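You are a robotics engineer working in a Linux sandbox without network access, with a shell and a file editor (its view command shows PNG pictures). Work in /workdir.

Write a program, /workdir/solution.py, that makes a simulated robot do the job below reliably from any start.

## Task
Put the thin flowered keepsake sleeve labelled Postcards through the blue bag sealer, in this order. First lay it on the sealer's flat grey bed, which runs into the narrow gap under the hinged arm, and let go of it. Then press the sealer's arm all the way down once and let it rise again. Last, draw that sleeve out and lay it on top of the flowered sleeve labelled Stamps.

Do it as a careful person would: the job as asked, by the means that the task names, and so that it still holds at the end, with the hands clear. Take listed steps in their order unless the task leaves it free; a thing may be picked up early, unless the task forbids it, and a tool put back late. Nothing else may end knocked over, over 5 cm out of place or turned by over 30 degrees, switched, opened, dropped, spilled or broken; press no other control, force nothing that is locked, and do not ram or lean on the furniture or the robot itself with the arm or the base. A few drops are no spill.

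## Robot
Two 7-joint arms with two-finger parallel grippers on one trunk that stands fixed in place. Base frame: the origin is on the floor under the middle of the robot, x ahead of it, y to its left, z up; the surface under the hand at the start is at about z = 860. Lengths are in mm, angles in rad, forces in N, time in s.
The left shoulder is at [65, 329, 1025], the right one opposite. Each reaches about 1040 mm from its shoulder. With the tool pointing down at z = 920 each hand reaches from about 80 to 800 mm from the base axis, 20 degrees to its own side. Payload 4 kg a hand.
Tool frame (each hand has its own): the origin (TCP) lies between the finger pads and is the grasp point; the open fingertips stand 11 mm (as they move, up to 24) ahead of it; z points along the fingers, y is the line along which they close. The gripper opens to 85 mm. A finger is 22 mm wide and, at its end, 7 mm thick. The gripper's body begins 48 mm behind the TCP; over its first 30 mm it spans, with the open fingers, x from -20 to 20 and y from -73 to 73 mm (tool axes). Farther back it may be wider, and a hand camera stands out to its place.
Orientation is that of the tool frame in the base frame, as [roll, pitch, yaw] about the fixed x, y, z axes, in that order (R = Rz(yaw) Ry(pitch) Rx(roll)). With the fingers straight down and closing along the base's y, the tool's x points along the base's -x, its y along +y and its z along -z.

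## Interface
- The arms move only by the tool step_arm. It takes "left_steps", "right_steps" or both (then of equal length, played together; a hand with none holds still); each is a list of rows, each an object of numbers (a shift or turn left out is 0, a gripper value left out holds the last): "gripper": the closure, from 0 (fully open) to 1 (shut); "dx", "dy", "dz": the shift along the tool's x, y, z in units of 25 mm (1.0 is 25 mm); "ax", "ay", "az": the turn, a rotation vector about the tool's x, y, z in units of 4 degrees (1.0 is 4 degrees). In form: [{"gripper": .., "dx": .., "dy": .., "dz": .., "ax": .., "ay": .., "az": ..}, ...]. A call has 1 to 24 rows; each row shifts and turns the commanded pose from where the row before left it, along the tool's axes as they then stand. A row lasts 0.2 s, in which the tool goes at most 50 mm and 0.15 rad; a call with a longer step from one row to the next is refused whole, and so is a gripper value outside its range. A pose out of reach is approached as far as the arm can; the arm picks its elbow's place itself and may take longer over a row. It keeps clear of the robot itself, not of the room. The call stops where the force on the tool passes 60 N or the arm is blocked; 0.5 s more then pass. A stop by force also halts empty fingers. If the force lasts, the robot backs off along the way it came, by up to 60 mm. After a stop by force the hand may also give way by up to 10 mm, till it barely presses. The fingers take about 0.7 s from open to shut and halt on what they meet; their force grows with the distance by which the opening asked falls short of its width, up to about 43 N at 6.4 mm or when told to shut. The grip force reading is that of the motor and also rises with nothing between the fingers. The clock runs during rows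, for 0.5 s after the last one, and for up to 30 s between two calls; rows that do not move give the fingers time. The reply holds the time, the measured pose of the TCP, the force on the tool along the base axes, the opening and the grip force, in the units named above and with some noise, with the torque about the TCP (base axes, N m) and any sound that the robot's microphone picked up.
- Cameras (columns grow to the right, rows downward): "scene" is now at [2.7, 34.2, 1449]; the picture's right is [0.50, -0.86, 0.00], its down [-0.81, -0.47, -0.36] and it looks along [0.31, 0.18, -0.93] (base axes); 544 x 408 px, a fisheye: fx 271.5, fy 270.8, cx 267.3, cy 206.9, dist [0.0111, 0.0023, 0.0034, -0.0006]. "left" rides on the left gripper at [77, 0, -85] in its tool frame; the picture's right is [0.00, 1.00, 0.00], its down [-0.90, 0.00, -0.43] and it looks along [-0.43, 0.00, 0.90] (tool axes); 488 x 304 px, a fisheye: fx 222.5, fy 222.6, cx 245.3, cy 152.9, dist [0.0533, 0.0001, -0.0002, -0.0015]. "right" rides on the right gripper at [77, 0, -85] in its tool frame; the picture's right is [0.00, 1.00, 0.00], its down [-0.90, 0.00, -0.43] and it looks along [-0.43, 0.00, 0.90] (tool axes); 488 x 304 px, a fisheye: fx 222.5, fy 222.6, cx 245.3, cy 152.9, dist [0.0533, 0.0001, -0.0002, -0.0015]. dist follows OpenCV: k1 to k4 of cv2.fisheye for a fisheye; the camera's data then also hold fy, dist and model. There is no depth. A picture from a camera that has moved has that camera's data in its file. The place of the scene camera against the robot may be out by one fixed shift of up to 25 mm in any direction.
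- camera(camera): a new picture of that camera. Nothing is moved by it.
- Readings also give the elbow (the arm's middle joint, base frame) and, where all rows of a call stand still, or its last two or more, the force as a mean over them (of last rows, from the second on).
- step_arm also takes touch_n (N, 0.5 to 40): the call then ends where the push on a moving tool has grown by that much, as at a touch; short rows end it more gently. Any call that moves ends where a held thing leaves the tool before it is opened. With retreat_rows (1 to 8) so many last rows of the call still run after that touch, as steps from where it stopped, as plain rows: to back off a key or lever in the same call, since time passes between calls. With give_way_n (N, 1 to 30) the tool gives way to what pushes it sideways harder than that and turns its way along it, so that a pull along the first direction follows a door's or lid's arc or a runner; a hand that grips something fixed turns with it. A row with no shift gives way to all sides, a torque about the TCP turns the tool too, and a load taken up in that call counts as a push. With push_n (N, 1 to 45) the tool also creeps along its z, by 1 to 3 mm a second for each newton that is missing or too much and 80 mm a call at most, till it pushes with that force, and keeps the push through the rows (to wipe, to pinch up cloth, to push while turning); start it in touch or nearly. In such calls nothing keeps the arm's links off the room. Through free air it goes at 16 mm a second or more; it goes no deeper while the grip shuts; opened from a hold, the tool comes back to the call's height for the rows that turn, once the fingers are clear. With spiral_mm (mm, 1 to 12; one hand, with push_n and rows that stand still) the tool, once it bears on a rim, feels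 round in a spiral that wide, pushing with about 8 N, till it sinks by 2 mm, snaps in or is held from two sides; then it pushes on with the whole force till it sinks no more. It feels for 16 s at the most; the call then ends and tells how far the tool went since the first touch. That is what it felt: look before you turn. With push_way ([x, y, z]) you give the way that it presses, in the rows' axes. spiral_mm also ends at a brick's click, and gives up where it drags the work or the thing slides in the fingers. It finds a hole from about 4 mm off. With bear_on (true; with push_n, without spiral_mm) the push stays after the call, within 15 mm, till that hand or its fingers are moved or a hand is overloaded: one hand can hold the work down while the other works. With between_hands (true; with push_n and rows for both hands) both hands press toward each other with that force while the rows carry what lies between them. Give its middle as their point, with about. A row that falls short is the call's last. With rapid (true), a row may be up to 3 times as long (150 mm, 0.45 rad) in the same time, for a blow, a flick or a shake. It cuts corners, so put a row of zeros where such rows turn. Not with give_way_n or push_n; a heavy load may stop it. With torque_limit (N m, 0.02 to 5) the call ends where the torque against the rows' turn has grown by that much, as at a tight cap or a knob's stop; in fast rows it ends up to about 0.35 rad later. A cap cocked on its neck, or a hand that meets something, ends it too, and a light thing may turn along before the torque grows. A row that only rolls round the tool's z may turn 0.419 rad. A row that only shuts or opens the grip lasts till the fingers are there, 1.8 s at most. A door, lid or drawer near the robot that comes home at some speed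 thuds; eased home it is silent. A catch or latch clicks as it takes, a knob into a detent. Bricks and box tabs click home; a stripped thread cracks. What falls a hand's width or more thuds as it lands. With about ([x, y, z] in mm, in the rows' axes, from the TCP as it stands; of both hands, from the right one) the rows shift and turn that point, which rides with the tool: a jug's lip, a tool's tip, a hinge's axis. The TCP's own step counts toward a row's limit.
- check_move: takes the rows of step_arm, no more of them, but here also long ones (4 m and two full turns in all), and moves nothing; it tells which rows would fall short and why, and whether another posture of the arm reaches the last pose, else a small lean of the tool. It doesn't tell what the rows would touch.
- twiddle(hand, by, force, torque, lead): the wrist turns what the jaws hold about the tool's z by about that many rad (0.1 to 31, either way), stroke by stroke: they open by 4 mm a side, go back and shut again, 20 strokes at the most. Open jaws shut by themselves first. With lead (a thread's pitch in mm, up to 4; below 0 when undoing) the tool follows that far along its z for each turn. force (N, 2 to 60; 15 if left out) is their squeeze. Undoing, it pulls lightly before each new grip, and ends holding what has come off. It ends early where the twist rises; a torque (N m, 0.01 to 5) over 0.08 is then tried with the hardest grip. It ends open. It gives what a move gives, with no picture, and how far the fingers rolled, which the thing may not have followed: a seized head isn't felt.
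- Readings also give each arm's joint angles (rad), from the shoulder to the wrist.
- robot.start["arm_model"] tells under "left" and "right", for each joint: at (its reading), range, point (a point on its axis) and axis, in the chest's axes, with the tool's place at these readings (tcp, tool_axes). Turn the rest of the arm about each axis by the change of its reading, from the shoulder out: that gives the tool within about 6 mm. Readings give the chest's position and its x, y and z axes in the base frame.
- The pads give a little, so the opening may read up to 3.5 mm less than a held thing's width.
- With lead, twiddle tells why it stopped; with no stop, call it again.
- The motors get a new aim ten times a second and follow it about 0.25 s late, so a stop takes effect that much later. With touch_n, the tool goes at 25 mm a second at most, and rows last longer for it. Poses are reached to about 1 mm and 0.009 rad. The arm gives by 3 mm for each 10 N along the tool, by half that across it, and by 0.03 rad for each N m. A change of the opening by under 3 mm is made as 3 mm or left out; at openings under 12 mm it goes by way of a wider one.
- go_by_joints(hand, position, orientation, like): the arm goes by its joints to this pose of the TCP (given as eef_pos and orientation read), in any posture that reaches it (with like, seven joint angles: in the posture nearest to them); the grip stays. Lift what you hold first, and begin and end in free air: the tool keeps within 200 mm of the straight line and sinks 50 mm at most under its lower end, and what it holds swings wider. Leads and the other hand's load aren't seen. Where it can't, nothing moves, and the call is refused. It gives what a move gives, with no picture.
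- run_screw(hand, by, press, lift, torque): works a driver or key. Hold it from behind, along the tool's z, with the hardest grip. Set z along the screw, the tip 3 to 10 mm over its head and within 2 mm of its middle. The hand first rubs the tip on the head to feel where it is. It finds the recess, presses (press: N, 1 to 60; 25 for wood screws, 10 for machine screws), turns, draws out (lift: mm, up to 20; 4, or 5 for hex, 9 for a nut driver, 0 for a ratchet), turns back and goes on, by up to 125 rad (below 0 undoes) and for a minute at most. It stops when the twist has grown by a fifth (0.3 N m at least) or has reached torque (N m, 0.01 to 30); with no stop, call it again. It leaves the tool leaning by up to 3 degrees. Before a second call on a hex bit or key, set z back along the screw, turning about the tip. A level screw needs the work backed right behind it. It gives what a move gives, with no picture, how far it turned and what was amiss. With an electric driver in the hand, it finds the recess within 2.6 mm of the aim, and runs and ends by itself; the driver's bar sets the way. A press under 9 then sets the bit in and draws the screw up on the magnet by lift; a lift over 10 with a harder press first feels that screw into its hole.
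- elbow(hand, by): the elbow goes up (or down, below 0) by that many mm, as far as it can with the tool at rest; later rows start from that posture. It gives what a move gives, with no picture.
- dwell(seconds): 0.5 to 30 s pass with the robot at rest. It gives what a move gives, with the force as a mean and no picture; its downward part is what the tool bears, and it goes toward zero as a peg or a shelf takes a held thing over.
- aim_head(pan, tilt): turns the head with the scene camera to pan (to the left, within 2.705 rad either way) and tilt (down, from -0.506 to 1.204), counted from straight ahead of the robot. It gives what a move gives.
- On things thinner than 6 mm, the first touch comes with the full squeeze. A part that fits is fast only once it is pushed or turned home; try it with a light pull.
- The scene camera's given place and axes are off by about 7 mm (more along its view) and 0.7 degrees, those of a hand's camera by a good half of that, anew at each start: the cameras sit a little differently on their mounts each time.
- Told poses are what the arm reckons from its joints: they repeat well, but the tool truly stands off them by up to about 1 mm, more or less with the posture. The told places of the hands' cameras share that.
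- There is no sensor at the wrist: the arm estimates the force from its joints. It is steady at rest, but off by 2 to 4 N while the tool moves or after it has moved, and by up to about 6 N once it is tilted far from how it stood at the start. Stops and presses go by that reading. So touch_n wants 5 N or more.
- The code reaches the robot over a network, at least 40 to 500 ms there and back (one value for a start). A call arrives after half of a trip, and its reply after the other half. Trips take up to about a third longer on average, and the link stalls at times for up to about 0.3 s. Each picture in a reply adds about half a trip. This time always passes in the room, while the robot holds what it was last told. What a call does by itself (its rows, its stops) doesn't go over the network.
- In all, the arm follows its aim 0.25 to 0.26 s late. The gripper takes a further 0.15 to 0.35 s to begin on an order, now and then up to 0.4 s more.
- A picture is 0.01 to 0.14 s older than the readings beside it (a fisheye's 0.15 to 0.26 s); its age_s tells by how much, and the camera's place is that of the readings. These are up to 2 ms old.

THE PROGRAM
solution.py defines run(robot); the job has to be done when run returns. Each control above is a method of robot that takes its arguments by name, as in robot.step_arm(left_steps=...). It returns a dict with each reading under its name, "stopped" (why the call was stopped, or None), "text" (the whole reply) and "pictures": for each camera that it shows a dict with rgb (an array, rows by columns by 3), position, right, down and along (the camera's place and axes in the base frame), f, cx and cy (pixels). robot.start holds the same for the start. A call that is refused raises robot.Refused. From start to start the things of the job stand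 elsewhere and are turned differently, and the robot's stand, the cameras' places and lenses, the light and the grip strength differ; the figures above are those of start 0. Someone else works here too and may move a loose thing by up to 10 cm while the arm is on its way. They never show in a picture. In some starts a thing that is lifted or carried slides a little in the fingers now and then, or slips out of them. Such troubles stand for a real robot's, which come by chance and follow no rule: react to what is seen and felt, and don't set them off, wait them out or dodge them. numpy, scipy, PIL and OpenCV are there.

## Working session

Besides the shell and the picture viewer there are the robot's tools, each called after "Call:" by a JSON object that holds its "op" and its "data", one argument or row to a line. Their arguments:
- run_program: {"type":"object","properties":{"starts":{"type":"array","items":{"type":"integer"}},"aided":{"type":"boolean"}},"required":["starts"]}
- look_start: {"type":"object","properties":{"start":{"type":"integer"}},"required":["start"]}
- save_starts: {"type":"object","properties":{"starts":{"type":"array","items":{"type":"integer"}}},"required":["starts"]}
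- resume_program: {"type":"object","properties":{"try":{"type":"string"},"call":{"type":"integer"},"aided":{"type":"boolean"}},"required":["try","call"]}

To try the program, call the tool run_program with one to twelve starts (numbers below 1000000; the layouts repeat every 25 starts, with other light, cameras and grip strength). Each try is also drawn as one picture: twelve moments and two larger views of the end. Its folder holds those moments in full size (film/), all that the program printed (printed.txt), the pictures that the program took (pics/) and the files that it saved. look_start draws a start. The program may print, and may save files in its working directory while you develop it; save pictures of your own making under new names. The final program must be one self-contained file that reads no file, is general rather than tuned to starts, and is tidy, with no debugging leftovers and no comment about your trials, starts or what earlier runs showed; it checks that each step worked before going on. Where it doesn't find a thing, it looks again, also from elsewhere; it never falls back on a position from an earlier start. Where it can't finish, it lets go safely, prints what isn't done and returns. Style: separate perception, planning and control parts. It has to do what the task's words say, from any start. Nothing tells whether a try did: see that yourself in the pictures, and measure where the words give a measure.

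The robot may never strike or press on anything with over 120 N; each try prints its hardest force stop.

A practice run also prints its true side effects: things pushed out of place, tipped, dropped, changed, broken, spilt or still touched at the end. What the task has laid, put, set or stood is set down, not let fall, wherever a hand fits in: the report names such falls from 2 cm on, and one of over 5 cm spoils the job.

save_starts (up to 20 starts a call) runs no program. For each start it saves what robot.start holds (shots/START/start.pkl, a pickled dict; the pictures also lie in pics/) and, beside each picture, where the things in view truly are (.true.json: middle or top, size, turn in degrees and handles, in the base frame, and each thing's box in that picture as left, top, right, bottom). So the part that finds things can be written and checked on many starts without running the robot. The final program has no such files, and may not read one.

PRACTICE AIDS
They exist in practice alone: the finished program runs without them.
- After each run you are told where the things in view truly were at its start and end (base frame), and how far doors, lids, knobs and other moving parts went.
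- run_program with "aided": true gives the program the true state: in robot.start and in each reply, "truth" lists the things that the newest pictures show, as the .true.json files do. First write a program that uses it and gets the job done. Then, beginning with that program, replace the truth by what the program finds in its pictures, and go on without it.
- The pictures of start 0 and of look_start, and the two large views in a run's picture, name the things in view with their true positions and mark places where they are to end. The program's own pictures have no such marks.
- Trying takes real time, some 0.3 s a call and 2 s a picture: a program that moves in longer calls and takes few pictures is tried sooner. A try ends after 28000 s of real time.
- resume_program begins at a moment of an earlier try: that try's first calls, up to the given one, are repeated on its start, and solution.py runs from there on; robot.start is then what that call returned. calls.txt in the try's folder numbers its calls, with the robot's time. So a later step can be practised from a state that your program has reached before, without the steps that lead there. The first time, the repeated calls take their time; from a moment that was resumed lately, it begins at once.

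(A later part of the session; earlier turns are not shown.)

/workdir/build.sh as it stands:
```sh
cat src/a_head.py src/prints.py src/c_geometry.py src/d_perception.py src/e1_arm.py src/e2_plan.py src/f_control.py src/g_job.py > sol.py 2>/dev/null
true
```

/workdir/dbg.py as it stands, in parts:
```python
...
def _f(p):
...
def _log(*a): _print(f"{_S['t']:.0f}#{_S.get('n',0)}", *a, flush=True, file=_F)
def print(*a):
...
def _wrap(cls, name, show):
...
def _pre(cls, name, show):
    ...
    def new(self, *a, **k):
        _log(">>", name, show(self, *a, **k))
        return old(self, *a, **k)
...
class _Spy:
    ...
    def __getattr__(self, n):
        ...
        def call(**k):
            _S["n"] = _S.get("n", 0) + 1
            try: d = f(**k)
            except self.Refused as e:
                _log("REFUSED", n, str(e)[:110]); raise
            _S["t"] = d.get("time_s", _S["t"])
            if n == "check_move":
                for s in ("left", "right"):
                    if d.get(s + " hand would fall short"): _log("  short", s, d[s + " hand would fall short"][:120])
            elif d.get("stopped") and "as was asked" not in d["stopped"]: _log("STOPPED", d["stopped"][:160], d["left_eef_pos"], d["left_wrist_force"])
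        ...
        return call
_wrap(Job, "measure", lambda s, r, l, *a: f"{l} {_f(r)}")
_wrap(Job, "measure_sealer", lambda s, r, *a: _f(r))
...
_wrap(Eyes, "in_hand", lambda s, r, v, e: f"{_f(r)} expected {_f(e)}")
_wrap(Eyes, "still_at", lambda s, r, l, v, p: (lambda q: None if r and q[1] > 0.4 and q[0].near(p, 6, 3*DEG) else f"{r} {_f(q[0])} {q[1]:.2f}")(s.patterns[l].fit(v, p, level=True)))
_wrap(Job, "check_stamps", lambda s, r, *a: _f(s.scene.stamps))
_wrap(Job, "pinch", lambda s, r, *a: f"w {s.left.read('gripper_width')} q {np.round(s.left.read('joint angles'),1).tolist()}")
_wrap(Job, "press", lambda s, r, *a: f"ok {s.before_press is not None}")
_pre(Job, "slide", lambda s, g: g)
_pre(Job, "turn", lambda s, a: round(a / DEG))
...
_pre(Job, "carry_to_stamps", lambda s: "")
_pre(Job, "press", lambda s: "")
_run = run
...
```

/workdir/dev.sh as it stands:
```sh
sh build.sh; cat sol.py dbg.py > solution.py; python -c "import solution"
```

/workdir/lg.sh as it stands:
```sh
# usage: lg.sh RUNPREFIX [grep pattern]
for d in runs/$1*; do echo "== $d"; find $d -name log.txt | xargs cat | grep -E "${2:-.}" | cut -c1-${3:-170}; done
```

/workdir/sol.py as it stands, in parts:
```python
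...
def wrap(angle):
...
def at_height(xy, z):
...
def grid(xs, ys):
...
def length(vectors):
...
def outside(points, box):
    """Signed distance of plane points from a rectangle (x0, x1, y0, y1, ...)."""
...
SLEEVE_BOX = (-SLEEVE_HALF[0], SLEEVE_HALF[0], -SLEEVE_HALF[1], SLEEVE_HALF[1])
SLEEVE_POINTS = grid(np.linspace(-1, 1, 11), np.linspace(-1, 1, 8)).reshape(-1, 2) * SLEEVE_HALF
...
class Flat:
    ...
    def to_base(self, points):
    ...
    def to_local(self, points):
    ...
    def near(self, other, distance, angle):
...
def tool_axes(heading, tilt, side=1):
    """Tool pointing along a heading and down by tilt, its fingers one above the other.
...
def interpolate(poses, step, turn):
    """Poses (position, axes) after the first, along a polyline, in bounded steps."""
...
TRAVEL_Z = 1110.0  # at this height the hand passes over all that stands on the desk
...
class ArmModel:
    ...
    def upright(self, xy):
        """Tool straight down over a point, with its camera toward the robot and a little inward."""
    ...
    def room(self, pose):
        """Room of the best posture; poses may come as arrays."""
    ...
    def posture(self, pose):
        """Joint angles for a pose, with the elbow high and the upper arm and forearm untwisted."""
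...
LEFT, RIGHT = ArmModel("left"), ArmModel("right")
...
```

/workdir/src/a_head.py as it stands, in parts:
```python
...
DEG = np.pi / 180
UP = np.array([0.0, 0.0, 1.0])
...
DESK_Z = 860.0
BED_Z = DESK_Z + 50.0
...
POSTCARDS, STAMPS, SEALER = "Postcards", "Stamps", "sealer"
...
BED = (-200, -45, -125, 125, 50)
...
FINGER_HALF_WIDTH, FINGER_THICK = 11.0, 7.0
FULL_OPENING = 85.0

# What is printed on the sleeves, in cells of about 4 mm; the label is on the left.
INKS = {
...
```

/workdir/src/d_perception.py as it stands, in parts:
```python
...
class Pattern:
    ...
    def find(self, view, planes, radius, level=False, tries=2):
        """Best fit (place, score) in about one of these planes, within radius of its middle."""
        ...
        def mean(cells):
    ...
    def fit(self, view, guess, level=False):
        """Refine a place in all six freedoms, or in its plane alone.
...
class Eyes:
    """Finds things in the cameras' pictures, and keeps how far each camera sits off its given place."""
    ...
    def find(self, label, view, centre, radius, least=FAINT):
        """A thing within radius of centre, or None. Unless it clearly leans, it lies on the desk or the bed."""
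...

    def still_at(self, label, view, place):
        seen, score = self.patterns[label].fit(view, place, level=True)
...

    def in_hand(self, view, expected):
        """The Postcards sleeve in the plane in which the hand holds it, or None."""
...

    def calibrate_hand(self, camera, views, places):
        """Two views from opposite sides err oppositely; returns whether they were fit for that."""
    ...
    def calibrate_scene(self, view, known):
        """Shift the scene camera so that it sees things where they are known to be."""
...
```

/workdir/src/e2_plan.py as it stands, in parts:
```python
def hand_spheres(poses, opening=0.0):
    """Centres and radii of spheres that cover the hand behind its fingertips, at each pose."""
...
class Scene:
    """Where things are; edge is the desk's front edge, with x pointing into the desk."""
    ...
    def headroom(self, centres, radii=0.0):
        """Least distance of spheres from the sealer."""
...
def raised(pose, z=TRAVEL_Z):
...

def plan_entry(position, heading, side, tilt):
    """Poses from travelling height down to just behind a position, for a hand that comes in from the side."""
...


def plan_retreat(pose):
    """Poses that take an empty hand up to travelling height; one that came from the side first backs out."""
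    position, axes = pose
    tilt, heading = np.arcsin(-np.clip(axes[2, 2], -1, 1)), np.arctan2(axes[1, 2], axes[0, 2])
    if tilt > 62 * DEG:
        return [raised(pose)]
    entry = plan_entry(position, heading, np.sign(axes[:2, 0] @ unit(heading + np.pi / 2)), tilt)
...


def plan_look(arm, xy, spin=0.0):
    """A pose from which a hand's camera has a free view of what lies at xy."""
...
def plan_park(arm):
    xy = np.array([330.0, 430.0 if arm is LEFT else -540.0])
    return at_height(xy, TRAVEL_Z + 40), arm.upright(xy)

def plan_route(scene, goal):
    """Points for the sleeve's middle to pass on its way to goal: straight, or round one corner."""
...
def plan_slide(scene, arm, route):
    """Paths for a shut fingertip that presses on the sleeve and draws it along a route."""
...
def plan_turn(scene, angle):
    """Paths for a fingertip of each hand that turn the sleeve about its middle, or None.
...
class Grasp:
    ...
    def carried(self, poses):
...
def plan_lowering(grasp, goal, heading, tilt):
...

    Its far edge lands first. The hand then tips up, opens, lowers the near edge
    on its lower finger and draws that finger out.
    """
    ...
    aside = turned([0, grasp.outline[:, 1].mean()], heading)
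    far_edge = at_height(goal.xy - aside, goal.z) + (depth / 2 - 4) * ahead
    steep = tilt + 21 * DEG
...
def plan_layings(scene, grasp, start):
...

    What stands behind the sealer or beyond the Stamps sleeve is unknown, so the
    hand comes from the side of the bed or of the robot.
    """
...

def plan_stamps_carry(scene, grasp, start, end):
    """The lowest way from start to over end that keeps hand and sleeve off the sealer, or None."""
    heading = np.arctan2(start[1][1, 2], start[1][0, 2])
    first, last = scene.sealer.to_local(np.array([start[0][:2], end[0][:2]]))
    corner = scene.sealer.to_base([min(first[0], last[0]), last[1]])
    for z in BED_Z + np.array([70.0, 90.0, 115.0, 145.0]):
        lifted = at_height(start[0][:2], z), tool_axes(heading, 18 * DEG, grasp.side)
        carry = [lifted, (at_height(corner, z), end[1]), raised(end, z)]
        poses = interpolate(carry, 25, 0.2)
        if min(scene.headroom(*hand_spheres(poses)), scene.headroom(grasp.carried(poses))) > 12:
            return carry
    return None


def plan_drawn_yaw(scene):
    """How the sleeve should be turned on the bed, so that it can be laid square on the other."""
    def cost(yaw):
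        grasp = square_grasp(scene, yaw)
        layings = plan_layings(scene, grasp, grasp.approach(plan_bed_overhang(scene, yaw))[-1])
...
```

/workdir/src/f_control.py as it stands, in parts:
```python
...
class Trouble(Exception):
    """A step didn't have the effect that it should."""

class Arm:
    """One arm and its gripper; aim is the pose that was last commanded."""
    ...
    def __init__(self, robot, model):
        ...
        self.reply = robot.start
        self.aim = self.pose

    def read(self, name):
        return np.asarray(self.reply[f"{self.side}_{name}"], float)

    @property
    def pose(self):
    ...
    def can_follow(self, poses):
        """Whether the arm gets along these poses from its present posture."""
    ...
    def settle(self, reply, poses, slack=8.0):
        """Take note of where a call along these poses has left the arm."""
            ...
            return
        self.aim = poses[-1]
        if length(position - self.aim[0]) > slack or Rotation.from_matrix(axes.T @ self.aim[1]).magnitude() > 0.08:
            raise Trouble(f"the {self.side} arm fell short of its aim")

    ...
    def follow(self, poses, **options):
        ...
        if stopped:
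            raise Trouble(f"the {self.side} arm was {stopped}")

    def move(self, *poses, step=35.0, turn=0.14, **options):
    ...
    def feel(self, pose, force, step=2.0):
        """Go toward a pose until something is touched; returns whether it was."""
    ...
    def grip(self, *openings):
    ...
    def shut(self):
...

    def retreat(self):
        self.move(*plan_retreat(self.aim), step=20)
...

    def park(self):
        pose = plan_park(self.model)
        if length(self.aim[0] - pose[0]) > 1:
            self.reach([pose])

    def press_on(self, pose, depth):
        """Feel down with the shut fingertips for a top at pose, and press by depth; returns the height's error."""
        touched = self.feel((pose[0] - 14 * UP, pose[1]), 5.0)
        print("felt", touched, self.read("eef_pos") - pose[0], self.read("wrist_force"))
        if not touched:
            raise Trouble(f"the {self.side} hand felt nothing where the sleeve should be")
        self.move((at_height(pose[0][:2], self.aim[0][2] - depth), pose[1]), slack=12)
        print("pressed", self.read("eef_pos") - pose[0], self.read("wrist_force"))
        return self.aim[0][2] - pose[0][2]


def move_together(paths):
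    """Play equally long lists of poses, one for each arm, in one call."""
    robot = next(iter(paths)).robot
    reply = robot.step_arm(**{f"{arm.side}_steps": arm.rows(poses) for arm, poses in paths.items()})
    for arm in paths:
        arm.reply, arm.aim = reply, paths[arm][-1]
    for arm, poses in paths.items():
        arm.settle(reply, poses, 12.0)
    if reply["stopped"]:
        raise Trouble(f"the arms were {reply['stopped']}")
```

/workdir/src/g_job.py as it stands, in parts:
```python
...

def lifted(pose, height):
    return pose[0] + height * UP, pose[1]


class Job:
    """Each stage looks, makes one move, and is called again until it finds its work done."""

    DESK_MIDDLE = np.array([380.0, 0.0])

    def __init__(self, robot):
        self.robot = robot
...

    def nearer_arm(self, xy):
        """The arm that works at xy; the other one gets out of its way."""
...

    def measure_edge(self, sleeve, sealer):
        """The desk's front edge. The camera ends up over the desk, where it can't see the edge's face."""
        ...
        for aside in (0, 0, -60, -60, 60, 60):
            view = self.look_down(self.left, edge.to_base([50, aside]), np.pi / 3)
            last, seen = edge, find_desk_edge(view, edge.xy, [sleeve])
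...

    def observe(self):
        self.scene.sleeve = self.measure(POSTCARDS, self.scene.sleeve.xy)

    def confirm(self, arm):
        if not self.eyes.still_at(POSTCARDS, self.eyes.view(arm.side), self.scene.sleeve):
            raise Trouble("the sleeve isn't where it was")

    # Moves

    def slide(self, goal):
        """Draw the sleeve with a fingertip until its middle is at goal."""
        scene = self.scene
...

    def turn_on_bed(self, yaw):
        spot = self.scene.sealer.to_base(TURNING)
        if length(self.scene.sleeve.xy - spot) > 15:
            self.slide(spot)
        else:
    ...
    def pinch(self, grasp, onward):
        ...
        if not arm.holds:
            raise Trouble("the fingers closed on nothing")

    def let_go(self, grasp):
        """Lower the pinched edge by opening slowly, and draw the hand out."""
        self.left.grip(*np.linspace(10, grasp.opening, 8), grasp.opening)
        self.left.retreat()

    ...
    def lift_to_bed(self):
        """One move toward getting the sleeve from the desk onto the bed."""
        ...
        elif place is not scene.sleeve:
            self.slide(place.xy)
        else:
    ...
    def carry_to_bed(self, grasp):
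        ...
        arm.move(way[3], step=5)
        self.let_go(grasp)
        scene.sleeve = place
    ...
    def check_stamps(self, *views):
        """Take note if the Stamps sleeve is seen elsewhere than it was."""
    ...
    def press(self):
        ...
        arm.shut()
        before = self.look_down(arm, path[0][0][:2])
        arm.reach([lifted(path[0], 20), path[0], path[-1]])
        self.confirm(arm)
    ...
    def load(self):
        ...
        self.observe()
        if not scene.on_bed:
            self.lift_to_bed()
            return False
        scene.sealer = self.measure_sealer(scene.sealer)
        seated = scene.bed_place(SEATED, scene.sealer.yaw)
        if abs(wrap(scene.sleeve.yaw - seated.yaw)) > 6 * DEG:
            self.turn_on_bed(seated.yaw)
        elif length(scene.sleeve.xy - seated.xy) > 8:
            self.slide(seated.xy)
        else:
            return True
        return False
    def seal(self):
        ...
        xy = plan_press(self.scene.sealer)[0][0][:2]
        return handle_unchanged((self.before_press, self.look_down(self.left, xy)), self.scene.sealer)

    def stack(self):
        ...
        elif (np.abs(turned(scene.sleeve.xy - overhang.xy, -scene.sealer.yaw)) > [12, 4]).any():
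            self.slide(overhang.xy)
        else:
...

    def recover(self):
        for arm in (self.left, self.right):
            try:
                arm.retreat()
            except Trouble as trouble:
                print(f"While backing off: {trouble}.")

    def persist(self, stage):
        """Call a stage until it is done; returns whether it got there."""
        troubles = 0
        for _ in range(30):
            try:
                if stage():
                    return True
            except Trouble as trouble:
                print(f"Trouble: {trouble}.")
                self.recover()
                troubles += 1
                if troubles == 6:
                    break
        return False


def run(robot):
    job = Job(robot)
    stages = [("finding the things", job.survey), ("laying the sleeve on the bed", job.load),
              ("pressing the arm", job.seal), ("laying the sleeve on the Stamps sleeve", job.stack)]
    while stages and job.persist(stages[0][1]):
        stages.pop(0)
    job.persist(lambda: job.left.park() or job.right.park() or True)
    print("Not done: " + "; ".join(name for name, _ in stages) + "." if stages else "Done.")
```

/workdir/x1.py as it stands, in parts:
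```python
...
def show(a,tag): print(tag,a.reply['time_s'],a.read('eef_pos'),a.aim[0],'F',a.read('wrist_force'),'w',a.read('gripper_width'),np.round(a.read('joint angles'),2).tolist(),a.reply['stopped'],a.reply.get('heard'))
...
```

```bash
cd /workdir; sh lg.sh 021 '>>|Trouble|short|swing|REFUSED|LOW|STOP|felt|pressed|edge|in_hand|one|HEARD' 130
```

```text
== runs/021_start0
12#4   swing [-0.3, -0.1, 0.1, 1.6, 0.0, 1.6, 2.4]
36#16   swing [0.8, -0.2, -0.1, 1.7, -0.0, 1.7, -0.8]
52#22   swing [0.4, 0.2, 0.0, 1.3, -0.0, 1.7, 2.4]
64#34 measure_edge (200,195,860 y-0) -0.5
80#46 >> slide [226. 210.]
89#50 felt True [-0. -0.  0.] [0. 0. 1.]
90#51 pressed [ 0. -1.  0.] [-1.  2.  6.]
100#59 >> carry_to_bed [-74.  49.] h79
123#71 in_hand None expected (227,209,941 y90 t6)
144#84 >> slide [382. 194.]
153#88 felt True [1. 1. 0.] [ 0. -1.  2.]
154#89 pressed [ 0.  0. -0.] [1. 1. 6.]
167#101 >> turn -68
174#104 felt True [-1. -0. -1.] [-0.  0.  1.]
175#105 pressed [-0. -0. -2.] [-4. -2. 11.]
188#110 felt True [-1. -0. -1.] [-1.  1.  2.]
189#111 pressed [-1. -0. -2.] [-3. -1.  9.]
210#125 >> turn -36
217#128 felt True [ 1.  1. -2.] [-1.  1.  2.]
218#129 pressed [ 1.  1. -3.] [-2.  2. 12.]
228#133 felt True [-2.  0. -1.] [1. 1. 2.]
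229#134 pressed [-1.  1. -2.] [-1. -2.  9.]
251#149 >> slide [439. 223.]
257#152 felt True [1. 0. 0.] [ 1. -0.  1.]
258#153 pressed [ 1.  0. -0.] [2. 0. 4.]
281#173 >> press 
317#202 >> slide [366. 298.]
325#205 felt True [ 0. -0.  0.] [-0. -0.  1.]
326#206 pressed [ 0. -0.  0.] [-1.  0.  4.]
338#214 >> carry_to_stamps 
356#216   swing [-0.5, 0.1, 0.0, 1.5, -0.4, 1.8, -2.7]
385#230 in_hand (334,-196,948 y20 t33) expected (331,-189,953 y19 t33)
393#236 in_hand (332,-189,948 y20 t33) expected (332,-189,948 y20 t33)
421#244   swing [-0.5, -0.1, -0.1, 1.6, -0.0, 1.6, 2.4]
440#252   swing [0.5, -0.0, -0.1, 1.5, -0.0, 1.6, -0.8]
455#258   swing [-0.7, 0.1, 0.0, 1.4, -0.0, 1.6, 2.4]
457#260 Done.
== runs/021_start1
28#14   swing [1.1, -0.1, -0.0, 1.6, -0.0, 1.7, -0.8]
44#20   swing [0.6, 0.2, -0.0, 1.3, 0.0, 1.7, 2.4]
51#28 measure_edge (152,92,860 y0) 0.5
66#40 >> slide [181. 220.]
74#44 felt True [-0. -1. -0.] [-2. -1.  1.]
75#45 pressed [ 0. -0. -0.] [-4. -1.  6.]
87#53 >> carry_to_bed [ 76. -51.] h80
93#55   swing [1.6, 0.2, 0.7, 1.4, 0.2, 1.9, 2.4]
116#67 in_hand None expected (181,221,940 y-90 t6)
134#80 >> slide [330.  91.]
143#84 felt True [-0. -0. -0.] [-2. -1.  0.]
144#85 pressed [-0. -0. -0.] [-2. -0.  4.]
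156#97 >> turn 115
163#100 felt True [-1. -0. -2.] [-2. -2.  2.]
164#101 pressed [ 0. -1. -3.] [-5. -4. 12.]
174#105 felt True [ 1.  1. -1.] [ 0. -0.  4.]
175#106 pressed [ 1.  1. -2.] [-1. -2. 12.]
194#120 >> turn 81
201#123 felt True [ 1.  0. -2.] [-2. -2.  3.]
202#124 pressed [ 1.  0. -3.] [-1. -1. 11.]
210#127 felt True [ 1.  1. -1.] [ 0. -2.  2.]
211#128 pressed [ 0.  1. -2.] [-0. -2. 10.]
230#142 >> turn 44
237#145 felt True [ 1.  1. -2.] [-2. -2.  4.]
238#146 pressed [ 1. -0. -3.] [-2. -1. 11.]
246#149 felt True [-0.  0. -1.] [-1.  0.  2.]
247#150 pressed [-0.  0. -2.] [-2. -2. 10.]
266#164 >> slide [330.  93.]
271#167 felt True [ 2. -0. -0.] [-2. -2.  2.]
272#168 pressed [ 1. -0. -0.] [-1. -1.  6.]
284#180 >> turn 8
290#183 felt True [ 1.  0. -1.] [-2. -3.  3.]
291#184 pressed [ 1.  0. -2.] [-2. -1. 13.]
299#187 felt True [ 1. -1. -1.] [ 0. -1.  2.]
300#188 pressed [ 1. -1. -2.] [-0. -6. 11.]
318#202 >> slide [386. 122.]
324#205 felt True [ 0.  0. -0.] [-2. -2.  1.]
324#206 pressed [ 0. -0. -0.] [-3. -1.  7.]
345#226 >> press 
377#254 >> slide [317. 196.]
384#257 felt True [ 1. -0. -0.] [-1. -2.  2.]
385#258 pressed [ 1. -1. -0.] [-1. -1.  5.]
395#266 >> carry_to_stamps 
413#268   swing [-0.3, -0.1, 0.0, 1.7, -0.4, 1.7, -2.8]
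439#282 in_hand None expected (311,-213,968 y10 t42)
467#290   swing [-0.5, -0.1, -0.1, 1.5, -0.0, 1.6, 2.4]
484#298   swing [0.5, -0.1, -0.0, 1.6, -0.0, 1.7, -0.8]
499#304   swing [-0.5, 0.1, 0.1, 1.4, -0.0, 1.6, 2.4]
501#306 Done.
== runs/021_start15
16#10   swing [0.8, 0.0, 0.1, 1.5, 0.0, 1.6, 2.4]
30#16   swing [0.8, -0.0, -0.0, 1.5, -0.0, 1.6, -0.8]
44#22   swing [0.4, 0.3, -0.0, 1.1, 0.0, 1.7, 2.4]
54#34 measure_edge (250,146,860 y0) 0.0
66#46 >> slide [276. 250.]
74#50 felt True [ 1.  0. -0.] [-1. -1.  1.]
75#51 pressed [ 0.  0. -0.] [-0. -0.  4.]
85#59 >> carry_to_bed [-79.  45.] h60
105#71 in_hand None expected (274,250,940 y85 t6)
126#84 >> slide [434. 145.]
133#88 felt True [-1. -0. -0.] [ 0. -1.  1.]
134#89 pressed [-0. -0. -0.] [-3. -0.  6.]
144#101 >> turn -65
150#104 felt True [ 0.  0. -4.] [-0. -1.  1.]
151#105 pressed [ 0.  0. -4.] [-4.  0. 11.]
161#109 felt True [ 1. -0. -2.] [ 1. -0.  2.]
162#110 pressed [ 1.  1. -2.] [-1. -2.  8.]
163#112 Trouble: the sleeve isn't where it was.
179#124 >> slide [434. 145.]
185#127 felt True [-0.  1. -0.] [ 0. -2.  2.]
186#128 pressed [ 0. -0. -0.] [-2. -0.  7.]
196#140 >> turn -65
202#143 felt True [ 0. -1. -2.] [-1. -1.  3.]
202#144 pressed [ 0. -1. -2.] [-4. -3. 12.]
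211#147 felt True [-1.  0. -1.] [-1. -0.  2.]
211#148 pressed [ 0.  0. -2.] [-3. -0.  8.]
229#162 >> turn -37
235#165 felt True [ 1. -0. -1.] [-1. -1.  2.]
236#166 pressed [ 1.  0. -2.] [-1. -1. 10.]
244#169 felt True [-4. -0. -1.] [-1. -1.  2.]
245#170 pressed [-1.  0. -2.] [-4. -3.  9.]
262#184 >> slide [434. 145.]
268#187 felt True [ 1.  0. -0.] [-0. -2.  1.]
268#188 pressed [ 1.  0. -0.] [ 1. -0.  5.]
278#200 >> turn -13
284#203 felt True [ 1.  0. -1.] [-1. -1.  2.]
285#204 pressed [ 1.  0. -2.] [-2. -0. 10.]
293#207 felt True [-2.  0. -1.] [-0. -0.  2.]
294#208 pressed [-2.  0. -2.] [-4. -1. 10.]
310#222 >> turn -7
316#225 felt True [ 1.  0. -1.] [-2.  1.  2.]
317#226 pressed [ 1.  0. -2.] [-3.  1. 11.]
326#230 felt True [-0. -1. -1.] [-1. -1.  2.]
327#231 pressed [ 0.  0. -2.] [-1. -4.  7.]
343#245 >> slide [490. 174.]
348#248 felt True [ 1.  0. -0.] [0. 0. 2.]
349#249 pressed [ 1.  0. -0.] [2. 0. 5.]
367#269 >> press 
396#297 >> slide [431. 144.]
403#300 felt True [ 0.  1. -0.] [-0. -3.  0.]
404#301 pressed [ 0.  0. -0.] [-0. -2.  3.]
412#309 >> turn 86
418#312 felt True [ 0. -0. -2.] [-1.  1.  2.]
419#313 pressed [ 0. -1. -2.] [-3.  0.  9.]
427#316 felt True [ 1.  1. -1.] [-1. -0.  1.]
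428#317 pressed [ 1.  1. -2.] [-0.  0.  7.]
443#327 >> slide [431. 144.]
448#330 felt True [ 1. -1.  0.] [-1. -2.  1.]
449#331 pressed [ 1. -0. -0.] [ 0. -2.  6.]
456#339 >> turn 66
462#342 felt True [-0.  0. -1.] [-2. -2.  2.]
463#343 pressed [-0.  0. -2.] [-4. -2. 11.]
471#346 felt True [ 0.  0. -1.] [-1. -0.  1.]
472#347 pressed [ 1.  0. -2.] [-2. -2.  9.]
487#357 >> turn 37
493#360 felt True [ 1.  0. -1.] [-1. -2.  2.]
494#361 pressed [ 1.  1. -2.] [-3.  1. 10.]
502#364 felt True [-0.  0. -1.] [-0. -1.  2.]
503#365 pressed [-0.  0. -2.] [-2. -3. 10.]
518#375 >> slide [414. 218.]
523#378 felt True [ 1. -0. -0.] [ 1. -1.  1.]
524#379 pressed [ 1. -0. -0.] [ 1. -1.  6.]
532#387 >> carry_to_stamps 
549#389   swing [-0.4, 0.2, -0.0, 1.4, -0.4, 1.8, -2.8]
549#390   short left row 8, 9, 10, 11, 12 (row 8: joint 4 at its end (1 is at the shoulder); short by 231.0 mm and 0.785 rad; anot
549#391   short left row 8, 9, 10, 11, 12 (row 8: joint 4 at its end (1 is at the shoulder); short by 209.0 mm and 0.663 rad; anot
549#392   short left row 8, 9, 10, 11, 12, 13 (row 8: joint 4 at its end (1 is at the shoulder); short by 245.0 mm and 0.873 rad; 
549#393   short left row 8, 9, 10, 11 (row 8: joint 4, 5 at its end (1 is at the shoulder); short by 137.0 mm and 0.419 rad; anoth
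549#394   short left row 8, 9, 10, 11, 12, 13 (row 8: joint 4 at its end (1 is at the shoulder); short by 259.0 mm and 0.96 rad; a
549#395   short left row 8, 9, 10, 11 (row 8: joint 4, 5 at its end (1 is at the shoulder); short by 112.0 mm and 0.314 rad; anoth
549#396   short left row 8, 9, 10, 11, 12, 13 (row 8: joint 4 at its end (1 is at the shoulder); short by 273.0 mm and 1.03 rad; a
549#397   short left row 8, 10, 11 (row 8: joint 5 at its end (1 is at the shoulder); short by 96.0 mm and 0.262 rad; another post
564#407   short left row 2, 3, 4, 5, 6 (row 2: joint 4 at its end (1 is at the shoulder); short by 233.0 mm and 0.785 rad; another
564#408   short left row 2, 3, 4, 5, 6 (row 2: joint 4 at its end (1 is at the shoulder); short by 209.0 mm and 0.663 rad; another
564#409   short left row 2, 3, 4, 5, 6, 7 (row 2: joint 4 at its end (1 is at the shoulder); short by 245.0 mm and 0.873 rad; anot
564#410   short left row 2, 3, 4, 5 (row 2: joint 4, 5 at its end (1 is at the shoulder); short by 137.0 mm and 0.419 rad; another
564#411   short left row 2, 3, 4, 5, 6, 7 (row 2: joint 4 at its end (1 is at the shoulder); short by 259.0 mm and 0.96 rad; anoth
564#412   short left row 2, 3, 4, 5 (row 2: joint 4, 5 at its end (1 is at the shoulder); short by 112.0 mm and 0.314 rad; another
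564#413   short left row 2, 3, 4, 5, 6, 7 (row 2: joint 4 at its end (1 is at the shoulder); short by 273.0 mm and 1.03 rad; anoth
564#414   short left row 2, 4, 5 (row 2: joint 5 at its end (1 is at the shoulder); short by 96.0 mm and 0.262 rad; another postur
577#419 in_hand None expected (545,-148,1024 y145 t24)
606#427   swing [-0.3, -0.1, 0.1, 1.6, 0.0, 1.6, 2.4]
614#434 STOPPED stopped in row 2 (right hand): the arm was blocked (forearm on something outside); the commanded pose is now the m
614#434 Trouble: the right arm was stopped in row 2 (right hand): the arm was blocked (forearm on something outside); the commande
620#441 STOPPED stopped in row 2 (right hand): the arm was blocked (forearm on something outside); the commanded pose is now the m
620#441 Trouble: the right arm was stopped in row 2 (right hand): the arm was blocked (forearm on something outside); the commande
626#448 STOPPED stopped in row 2 (right hand): the arm was blocked (forearm on something outside); the commanded pose is now the m
626#448 Trouble: the right arm was stopped in row 2 (right hand): the arm was blocked (forearm on something outside); the commande
631#455 STOPPED stopped in row 2 (right hand): the arm was blocked (forearm on something outside); the commanded pose is now the m
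631#455 Trouble: the right arm was stopped in row 2 (right hand): the arm was blocked (forearm on something outside); the commande
638#462 STOPPED stopped in row 2 (right hand): the arm was blocked (forearm on something outside); the commanded pose is now the m
638#462 Trouble: the right arm was stopped in row 2 (right hand): the arm was blocked (forearm on something outside); the commande
644#469 STOPPED stopped in row 2 (right hand): the force on the tool passed its limit at 60 N (the readings are from after the sto
644#469 Trouble: the right arm was stopped in row 2 (right hand): the force on the tool passed its limit at 60 N (the readings are
650#473 Not done: laying the sleeve on the Stamps sleeve.
```

```bash
cd /workdir && grep STOPPED runs/021_start15/*.txt runs/021_start15/*/log.txt 2>/dev/null | head -1 | cut -c1-300; cat > solution.py <<'E'
import numpy as np
def run(robot):
    d=robot.start
    print(d['right_elbow'],d['right_joint angles'],d['right_eef_pos'])
    for pan,tilt in ((-0.2,0.1),(-0.9,0.3)):
        robot.aim_head(pan=pan,tilt=tilt);robot.dwell(seconds=0.5);robot.camera(camera='scene')
E
python mont.py v/m.png 4 0.7 $(ls shots/{15,1,3,12,18,21,7,22}/pics/000_scene.png); grep -h -o '"name": "[a-z ]*"' shots/*/pics/*.true.json | sort | uniq -c
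```

```text
runs/021_start15/log.txt:614#434 STOPPED stopped in row 2 (right hand): the arm was blocked (forearm on something outside); the commanded pose is now the measured one [330.8, 429.9, 1149.2] [0.2, -2.0, 0.0]
     75 "name": "bag sealer arm"
     75 "name": "bag sealer bed"
     42 "name": "bag sealer cord"
     33 "name": "bag sealer plug"
     75 "name": "bag sealer timer dial"
     75 "name": "bag sealer"
    150 "name": "keepsake sleeve"
     36 "name": "slide viewer focus dial"
     69 "name": "slide viewer power switch"
     54 "name": "slide viewer"
     15 "name": "small carton"
```

Call:
{"op": "resume_program", "data": {
  "try": "021_start15",
  "call": 434
}}

```text
start 15: the program ran to its end; ended at 623 s after 6 calls; force stops 0; side effects: none; picture: runs/022_start15/film.png
truly, at the start (base frame, mm): keepsake sleeve middle [305.0, 132.0, 861.0], turned -5.0 degrees; bag sealer bed top [490.0, 145.0, 910.0], turned 90.0 degrees; bag sealer arm middle [560.0, 151.0, 976.0], turned to -0.0 degrees (shut 0.0, open 16.0); keepsake sleeve middle [535.0, -143.0, 861.0], turned 78.0 degrees; bag sealer timer dial middle [506.0, -5.0, 884.0], turned to 0.0 degrees (shut 0.0, open 120.0); bag sealer middle [482.0, 130.0, 902.0], turned -90.0 degrees; slide viewer power switch middle [495.0, -380.0, 909.0], turned to -0.0 degrees (shut 0.0, open 40.0)
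truly, at the end (base frame, mm): keepsake sleeve middle [556.0, -152.0, 864.0], turned 56.0 degrees; bag sealer bed top [490.0, 145.0, 910.0], turned 90.0 degrees; bag sealer arm middle [560.0, 151.0, 976.0], turned to -0.0 degrees (shut 0.0, open 16.0); keepsake sleeve middle [535.0, -143.0, 861.0], turned 78.0 degrees; bag sealer timer dial middle [506.0, -5.0, 884.0], turned to 0.0 degrees (shut 0.0, open 120.0); slide viewer power switch middle [495.0, -380.0, 909.0], turned to -0.0 degrees (shut 0.0, open 40.0); slide viewer middle [590.0, -430.0, 945.0], turned -90.0 degrees; bag sealer middle [483.0, 130.0, 902.0], turned -90.0 degrees; slide viewer focus dial middle [492.0, -465.0, 903.0], turned to 0.0 degrees (shut 0.0, open 180.0); bag sealer plug middle [838.0, 130.0, 970.0], turned -90.0 degrees; bag sealer cord middle [739.0, 136.0, 875.0]
truly, parts that move: bag sealer arm turns from 0 (shut) to 16 (open) degrees: -0 at the start, -0 to 14.8 on the way, -0 at the end; bag sealer timer dial turns from 0 (shut) to 120 (open) degrees: 0 at the start, 0 to 0 on the way, 0 at the end; slide viewer power switch turns from 0 (shut) to 40 (open) degrees: -0 at the start, -0 to -0 on the way, -0 at the end; slide viewer focus dial turns from 0 (shut) to 180 (open) degrees: 0 at the start, 0 to 0 on the way, 0 at the end
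[275.1, -290.8, 1384.1] [0.204, 0.55, -0.307, 0.855, 0.152, 1.761, 2.288] [549.0, -152.6, 1133.8]
```

```bash
cd /workdir; python mont.py v/m.png 2 1.1 $(ls runs/022_start15/pics/*scene.png | tail -2)
```

```text
(no output)
```

View /workdir/v/m.png

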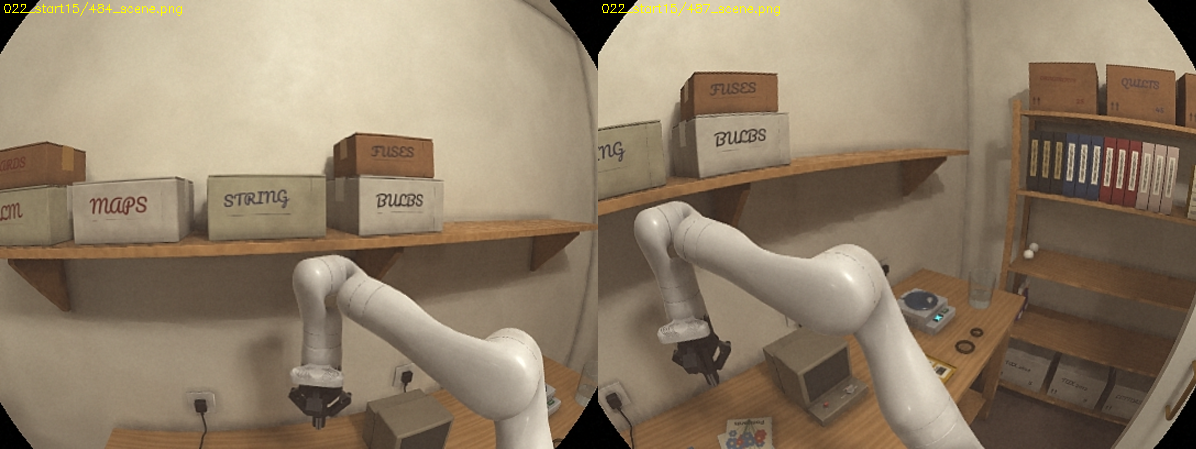

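```bash
cd /workdir
cat > ed.py <<'E'
def sub(path, old, new, count=1):
    path='/workdir/'+path
    s=open(path).read()
    assert old in s, (path, old)
    open(path,'w').write(s.replace(old,new,count))
def between(path, a, b, new):
    path='/workdir/'+path
    s=open(path).read(); i=s.index(a); j=s.index(b,i) if b else len(s)
    open(path,'w').write(s[:i]+new+s[j:])
E
python - <<'E'
from ed import *
p='src/e2_plan.py'
sub(p,'return at_height(xy, TRAVEL_Z + 40), arm.upright(xy)','return at_height(xy, TRAVEL_Z), arm.upright(xy)')
sub(p,'''def plan_entry(''','''def lifted(pose, height):
    return pose[0] + height * UP, pose[1]


def heading_of(axes):
    return np.arctan2(axes[1, 2], axes[0, 2])


def plan_entry(''')
sub(p,'''np.arctan2(axes[1, 2], axes[0, 2])
    if tilt > 62 * DEG:
        return [raised(pose)]''','''heading_of(axes)
    if tilt > 62 * DEG:
        return [raised(pose, DESK_Z + 130)]''')
sub(p,'''    Its far edge lands first. The hand then tips up, opens, lowers the near edge
    on its lower finger and draws that finger out.''','''    Its far edge lands first, short of the goal, since it glides on as the grip
    opens. The hand tips up, lowers the near edge on its lower finger and draws
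    that finger out.''')
sub(p,'(depth / 2 - 4) * ahead','(depth / 2 - 24) * ahead')
between(p,'def plan_stamps_carry(','def plan_drawn_yaw','''def plan_stamps_carry(scene, grasp, start, end):
    """The lowest way from start to over end that keeps hand and sleeve off the sealer, or None."""
    first, last = (scene.sealer.to_local(grasp.place(pose).xy) for pose in (start, end))
    corner = scene.sealer.to_base([min(first[0], last[0]), last[1]])
    tilt = np.arcsin(-end[1][2, 2])
    for z, share in grid(BED_Z + np.array([70.0, 90.0, 115.0, 145.0]), [1.0, 0.5, 0.0]).reshape(-1, 2):
        heading = heading_of(start[1]) + share * wrap(heading_of(end[1]) - heading_of(start[1]))
        axes = tool_axes(heading, tilt, grasp.side)
        carry = [(at_height(start[0][:2], z), tool_axes(heading_of(start[1]), 18 * DEG, grasp.side)),
                 (at_height(corner - grasp.place((np.zeros(3), axes)).xy, z), axes), raised(end, z)]
        poses = interpolate(carry, 25, 0.2)
        if (min(scene.headroom(*hand_spheres(poses)), scene.headroom(grasp.carried(poses))) > 12
                and LEFT.room(tuple(map(np.array, zip(*poses)))).min() > 10):
            return carry
    return None


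''')
sub(p,'''    What stands behind the sealer or beyond the Stamps sleeve is unknown, so the
    hand comes from the side of the bed or of the robot.''','''    The hand keeps away from what stands behind the sealer or beyond the Stamps
    sleeve: it comes from the side of the bed or of the robot.''')

p='src/f_control.py'
sub(p,'''class Arm:''','''class Stopped(Trouble):
    """A move was cut short."""


class Arm:''')
sub(p,'''        self.aim = self.pose

''','''        self.aim = self.pose
        self.trail = []
        self.high_x = 430.0  # beyond this, a shelf may hang over a raised wrist

''')
sub(p,'''        self.aim = poses[-1]
        if length''','''        self.aim = poses[-1]
        self.trail += poses
        if length''')
sub(p,'''            raise Trouble(f"the {self.side} arm was {stopped}")''','''            raise Stopped(f"the {self.side} arm was {stopped}")''')
sub(p,'''        raise Trouble(f"the arms were''','''        raise Stopped(f"the arms were''')
between(p,'    def retreat(self):','    def park(self):','''    def aloft(self, pose, z=TRAVEL_Z):
        """A pose at travelling height from which this one is come down to."""
        return np.array([min(pose[0][0], self.high_x), pose[0][1], z]), pose[1]

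    def retreat(self):
        poses = plan_retreat(self.aim)
        self.move(*poses, self.aloft(poses[-1]), step=25)

    def swing(self, pose):
        """Go by the joints to above a pose, into the model's posture; returns whether it could."""
        start, goal = ((np.array([290.0, place[0][1], self.SWING_Z]), place[1]) for place in (self.aim, pose))
        if self.can_follow([start]):
            self.move(start)
        try:
            reply = self.robot.go_by_joints(hand=self.side, position=goal[0].tolist(),
                                            orientation=Rotation.from_matrix(goal[1]).as_euler("xyz").tolist(),
                                            like=self.model.posture(goal).tolist())
        except self.robot.Refused:
            return False
        self.settle(reply, [goal])
        if reply["stopped"]:
            raise Stopped(f"the {self.side} arm was {reply['stopped']}")
        return True

    def roll(self, angle):
        """Turn the last joint by an angle."""
        shares = np.linspace(0, 1, int(abs(angle) / 0.3) + 2)[1:, None]
        turns = Rotation.from_rotvec(shares * self.model.sign * angle * UP).as_matrix()
        self.follow([(self.aim[0], self.aim[1] @ turn) for turn in turns])

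    def reach(self, *paths):
        """Travel to the start of the first path that can be followed to its end; returns its index.

        Left to itself the arm lets its elbow sink where a joint nears its end,
        so it is first brought near the model's posture.
        """
        if self.aim[0][2] < TRAVEL_Z - 1:
            self.retreat()
        goal = self.aloft(paths[0][0])
        change = self.model.posture(goal) - self.read("joint angles")
        twisted = abs(change[2]) > 1.0 or abs(change[4]) > 1.3
        for swing in (twisted, not twisted):
            if swing and not self.swing(goal):
                continue
            if not (swing or twisted) and abs(change[6]) > 1.5:
                self.roll(change[6])
            for index, path in enumerate(paths):
                way = [self.aloft(path[0]), *path]
                if self.can_follow(way):
                    self.move(*way[:2])
                    return index
        raise Trouble(f"the {self.side} arm found no way to where it is needed")

''')
between(p,'''        touched = self.feel(''','''        self.move((at_height(pose[0][:2]''','''        if not self.feel((pose[0] - 14 * UP, pose[1]), 5.0):
            raise Trouble(f"the {self.side} hand felt nothing where the sleeve should be")
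''')
sub(p,'''        print("pressed", self.read("eef_pos") - pose[0], self.read("wrist_force"))
''','')

p='src/d_perception.py'
between(p,'    def still_at(','    def in_hand','''    def still_at(self, camera, place):
        """Whether a camera sees the Postcards sleeve at its place."""
        seen, score = self.patterns[POSTCARDS].fit(self.view(camera), place, level=True)
        return score > self.FAINT and seen.near(place, 12 if camera in self.shifts else 25, 5 * DEG)

''')

p='src/g_job.py'
sub(p,'''def lifted(pose, height):
    return pose[0] + height * UP, pose[1]


''','')
between(p,'    def nearer_arm(self, xy):','    def measure_edge(','''    def park(self):
        self.right.park()
        self.left.park()
        return True

    def look_down(self, xy, spin=0.0):
        self.right.park()
        self.left.reach([self.left.aloft(plan_look(LEFT, xy, spin))])
        return self.eyes.view("left")

    def search(self, *labels):
        """Places of things anywhere on the desk: from the head, else from the left hand."""
        def views():
            self.park()
            yield self.eyes.view("scene"), self.DESK_MIDDLE, 480
            for pan in (0.5, -0.5):
                self.robot.aim_head(pan=pan, tilt=HEAD_TILT)
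                view = self.eyes.view("scene")
                self.robot.aim_head(pan=0.0, tilt=HEAD_TILT)
                yield view, self.DESK_MIDDLE, 480
            for xy in self.DESK_MIDDLE + [(-120, 170), (0, 170), (-40, -130)]:
                yield self.look_down(xy), xy, 300

        found = {}
        for view, centre, radius in views():
            for label in labels:
                found[label] = found.get(label) or self.eyes.find(label, view, centre, radius, Eyes.CLEAR)
            if all(found.values()):
                return list(found.values())
        raise Trouble("can't find " + " or ".join(label for label in labels if not found[label]))

    def measure_sleeve(self, xy):
        """The Postcards sleeve, last known at xy, and the view from above it; far off, the head's sight of it."""
        for _ in range(5):
            if xy[1] > self.LEFT_SIDE:
                spins = (0.0,) if "left" in self.eyes.shifts else (np.pi, 0.0)
                views = [self.look_down(xy, spin) for spin in spins]
                places = [self.eyes.find(POSTCARDS, view, xy, 130) for view in views]
                if all(places):
                    aimed, xy = length(places[0].xy - xy) < 60, np.mean([place.xy for place in places], 0)
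                    if aimed and (len(views) == 1 or self.eyes.calibrate_hand("left", views, places)):
                        return replace(places[-1], xy=xy), views[-1]
                    continue
            place, = self.search(POSTCARDS)
            xy = place.xy
            if xy[1] <= self.LEFT_SIDE:
                return place, None
        raise Trouble("can't get a clear view of the Postcards sleeve")

    def measure_sealer(self, last):
        view = self.look_down(last.to_base([BED[0] / 2, 0.0]))
        return self.eyes.find(SEALER, view, last.xy, 130) or self.search(SEALER)[0]

    def survey(self):
        """Find the sleeves, the sealer and the desk's edge."""
        self.robot.aim_head(pan=0.0, tilt=HEAD_TILT)
        sleeve, sealer = self.search(POSTCARDS, SEALER)
        for arm in (self.left, self.right):
            arm.high_x = sealer.xy[0] - 80
        sleeve, _ = self.measure_sleeve(sleeve.xy)
        sealer = self.measure_sealer(sealer)
        edge = self.measure_edge(sleeve, sealer)
        self.left.park()
        self.eyes.calibrate_scene(self.eyes.view("scene"), {POSTCARDS: sleeve, SEALER: sealer})
        self.scene = Scene(edge, sealer, self.search(STAMPS)[0], sleeve)
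        return True

''')
sub(p,'self.look_down(self.left, edge','self.look_down(edge')
sub(p,'self.look_down(self.left, xy)','self.look_down(xy)')
sub(p,'''    DESK_MIDDLE = np.array([380.0, 0.0])
''','''    DESK_MIDDLE = np.array([380.0, 0.0])
    LEFT_SIDE = -40.0  # the left hand works on what lies at a greater y
''')
between(p,'    def observe(self):','    # Moves','''    def observe(self):
        scene = self.scene
        scene.sleeve, view = self.measure_sleeve(scene.sleeve.xy)
        if view and scene.on_bed:
            scene.sealer = self.eyes.find(SEALER, view, scene.sealer.xy, 130) or self.measure_sealer(scene.sealer)

    def confirm(self, arm):
        if not self.eyes.still_at(arm.side, self.scene.sleeve):
            raise Trouble("the sleeve isn't where it was")

''')
between(p,'    def slide(self, goal):','    def turn_on_bed','''    def slide(self, route):
        """Draw the sleeve with a fingertip so that its middle follows a route."""
        scene = self.scene
        arm, other = (self.left, self.right) if route[0][1] > self.LEFT_SIDE else (self.right, self.left)
        paths = plan_slide(scene, arm.model, route)
        if not paths:
            raise Trouble("there is no room for a fingertip on the sleeve")
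        other.park()
        arm.shut()
        path = paths[arm.reach(*([lifted(path[0], 100), lifted(path[0], 10), *path] for path in paths))]
        arm.move(lifted(path[0], 10))
        error = arm.press_on(path[0], 2.5)
        self.confirm(arm)
        arm.move(*(lifted(pose, error) for pose in path[1:]), step=10, slack=12)
        arm.retreat()
        scene.sleeve = replace(scene.sleeve, xy=route[-1])

    def slide_to(self, goal):
        self.slide(plan_route(self.scene, goal))

    def turn(self, angle):
        """Turn the sleeve with a fingertip of each hand, by the angle or a fair share of it."""
        count = np.ceil(abs(angle) / (50 * DEG))
        paths = next(filter(None, (plan_turn(self.scene, 1.1 * angle / (count + more)) for more in range(3))), None)
        if not paths:
            raise Trouble("there is no room to turn the sleeve")
        strokes = {}
        for arm, path in zip((self.left, self.right), paths):
            arm.shut()
            arm.reach([lifted(path[0], 100), *path])
            arm.move(lifted(path[0], 10))
            error = arm.press_on(path[0], 5.0)
            strokes[arm] = [lifted(pose, error) for pose in path[1:]]
        self.confirm(self.left)
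        move_together(strokes)
        move_together({arm: interpolate([arm.aim, lifted(arm.aim, 90)], 20, 1) for arm in strokes})

''')
sub(p,'''spot) > 15:
            self.slide(spot)''','''spot) > 18:
            self.slide_to(spot)''')
sub(p,'self.slide(place.xy)','self.slide_to(place.xy)')
sub(p,'self.slide(seated.xy)','self.slide_to(seated.xy)')
sub(p,'self.slide(overhang.xy)','self.slide_to(overhang.xy)')
sub(p,'''            raise Trouble("the fingers closed on nothing")
''','''            raise Trouble("the fingers closed on nothing")
        arm.trail = [arm.aim]
''')
sub(p,'''    def let_go(self, grasp):
        """Lower the pinched edge by opening slowly, and draw the hand out."""
        self.left.grip(*np.linspace(10, grasp.opening, 8), grasp.opening)
''','''    def let_go(self, opening):
        """Lower the pinched edge by opening slowly, and draw the hand out."""
        self.left.grip(*np.linspace(10, opening, 8), opening)
''')
sub(p,'self.let_go(grasp)','self.let_go(grasp.opening)')
sub(p,'''        before = self.look_down(arm, path[0][0][:2])
''','''        before = self.look_down(path[0][0][:2])
''')
sub(p,'''        scene.sealer = self.measure_sealer(scene.sealer)
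        seated''','''        seated''')
sub(p,'seated.yaw)) > 6 * DEG','seated.yaw)) > 8 * DEG')
sub(p,'''        if not scene.on_bed:
            if length(scene.sleeve.xy - scene.stamps.xy) < 30:
                return True
            self.lift_to_bed()
            return False
''','''        if not scene.on_bed:
            self.park()
            self.check_stamps(self.eyes.view("scene"))
            if length(scene.sleeve.xy - scene.stamps.xy) < 25:
                return True
            if outside(scene.stamps.to_local(scene.sleeve.to_base(SLEEVE_POINTS)), SLEEVE_BOX).min() < -15:
                self.slide(np.array([scene.sleeve.xy, scene.stamps.xy]))
            else:
                self.lift_to_bed()
            return False
''')
between(p,'    def recover(self):',None,'''    def recover(self):
        """Take a held sleeve back to where it was pinched, and raise the hands."""
        for arm in (self.left, self.right):
            try:
                if arm.holds and arm.trail:
                    arm.follow(interpolate([arm.aim, *arm.trail[::-1]], 20, 0.12), slack=15)
                    self.let_go(66.0)
                else:
                    arm.retreat()
            except Trouble as trouble:
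                print(f"While backing off: {trouble}.")

    def persist(self, stage):
        """Call a stage until it is done or has gone wrong too often; returns whether it is done."""
        patience = 8
        for _ in range(40):
            try:
                if stage():
                    return True
            except Trouble as trouble:
                print(f"Trouble: {trouble}.")
                self.recover()
                patience -= 3 if isinstance(trouble, Stopped) else 1
                if patience <= 0:
                    break
        return False


def run(robot):
    job = Job(robot)
    stages = [("finding the things", job.survey), ("laying the sleeve on the bed", job.load),
              ("pressing the arm", job.seal), ("laying the sleeve on the Stamps sleeve", job.stack)]
    while stages and job.persist(stages[0][1]):
        stages.pop(0)
    job.persist(job.park)
    print("Not done: " + "; ".join(name for name, _ in stages) + "." if stages else "Done.")
''')
sub('src/a_head.py','FULL_OPENING = 85.0\n','FULL_OPENING = 85.0\nHEAD_TILT = 1.2\n')
p='dbg.py'
sub(p,'''_wrap(Job, "measure", lambda s, r, l, *a: f"{l} {_f(r)}")''','''_wrap(Job, "observe", lambda s, r: f"{_f(s.scene.sleeve)} sealer {_f(s.scene.sealer)}")''')
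between(p,'_wrap(Eyes, "still_at"','_wrap(Job, "check_stamps"','')
sub(p,'_pre(Job, "slide", lambda s, g: g)','_pre(Job, "slide", lambda s, g: g[-1])')
sub(p,'''_pre(Job, "press"''','''_pre(Arm, "follow", lambda s, P, **k: f"LAY h{heading_of(P[0][1])/DEG:.0f} t{np.arcsin(-P[0][1][2,2])/DEG:.0f}" if "openings" in k else None)
_pre(Job, "press"''')
sub(p,'''        _log(">>", name, show(self, *a, **k))''','''        s = show(self, *a, **k)
        if s is not None: _log(">>", name, s)''')
sub(p,'''_log("  short", s, d[s + " hand would fall short"][:120])''','''_log("  short", s, d[s + " hand would fall short"].replace(" (1 is at the shoulder)", "").split("; another")[0][-75:])''')
E
sh dev.sh; python t_plan.py | head -25 | sed 's/.*| yaw/yaw/' | paste - - 
```

```text
Traceback (most recent call last):
  File "/workdir/t_plan.py", line 15, in <module>
    route=plan_route(sc,pl.xy);sl=plan_slide(sc,route)
                                  ~~~~~~~~~~^^^^^^^^^^
TypeError: plan_slide() missing 1 required positional argument: 'route'
```

```bash
cd /workdir && sed -i 's/plan_slide(sc,route)/plan_slide(sc,LEFT,route)/' t_plan.py && python t_plan.py | head -25 | sed 's/.*| yaw/yaw/' | paste - - -
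```

```text
yaw0 n12 h-70 t42 ask1 z70 0.5s 4.8s	yaw0 n12 h-80 t42 ask2 z70 0.4s 3.9s	yaw0 n12 h-80 t24 ask1 z70 0.5s 4.4s
yaw0 n12 h-105 t33 ask1 z70 0.4s 4.1s	yaw0 n12 h-120 t24 ask20 z70 0.4s 3.5s	yaw0 n12 h0 t24 ask23 z70 0.5s 3.9s
yaw0 n12 h5 t24 ask6 z70 0.4s 3.9s	yaw0 n12 h-65 t33 ask0 z70 0.4s 3.8s	yaw0 n12 h-85 t33 ask0 z70 0.4s 4.6s
yaw0 n12 h-65 t42 ask1 z90 0.4s 3.3s	yaw0 n12 h-45 t24 ask27 z70 0.4s 3.3s	yaw0 n12 h-35 t42 ask1 z70 0.4s 4.1s
yaw0 n12 h-110 t42 ask2 z70 0.4s 4.0s	yaw0 n12 h-15 t24 ask1 z90 0.4s 4.2s	yaw0 n12 h-85 t33 ask26 z70 0.4s 4.5s
yaw90 n12 h-10 t24 ask2 z90 0.4s 4.1s	yaw90 n12 h-65 t42 ask1 z90 0.4s 3.3s	yaw0 n12 h-25 t42 ask20 z70 0.3s 4.3s
yaw0 n12 h-50 t42 ask11 z90 0.3s 2.0s	yaw0 n12 h-45 t24 ask2 z70 0.4s 4.7s	yaw0 n12 h-95 t33 ask1 z70 0.4s 5.1s
yaw0 n12 h-5 t24 ask1 z70 0.4s 4.5s	yaw0 n12 h-20 t42 ask31 z90 0.4s 5.5s	yaw90 n12 h-75 t42 ask1 z90 0.3s 2.8s
yaw0 n12 h10 t24 ask18 z70 0.4s 5.4s		
```

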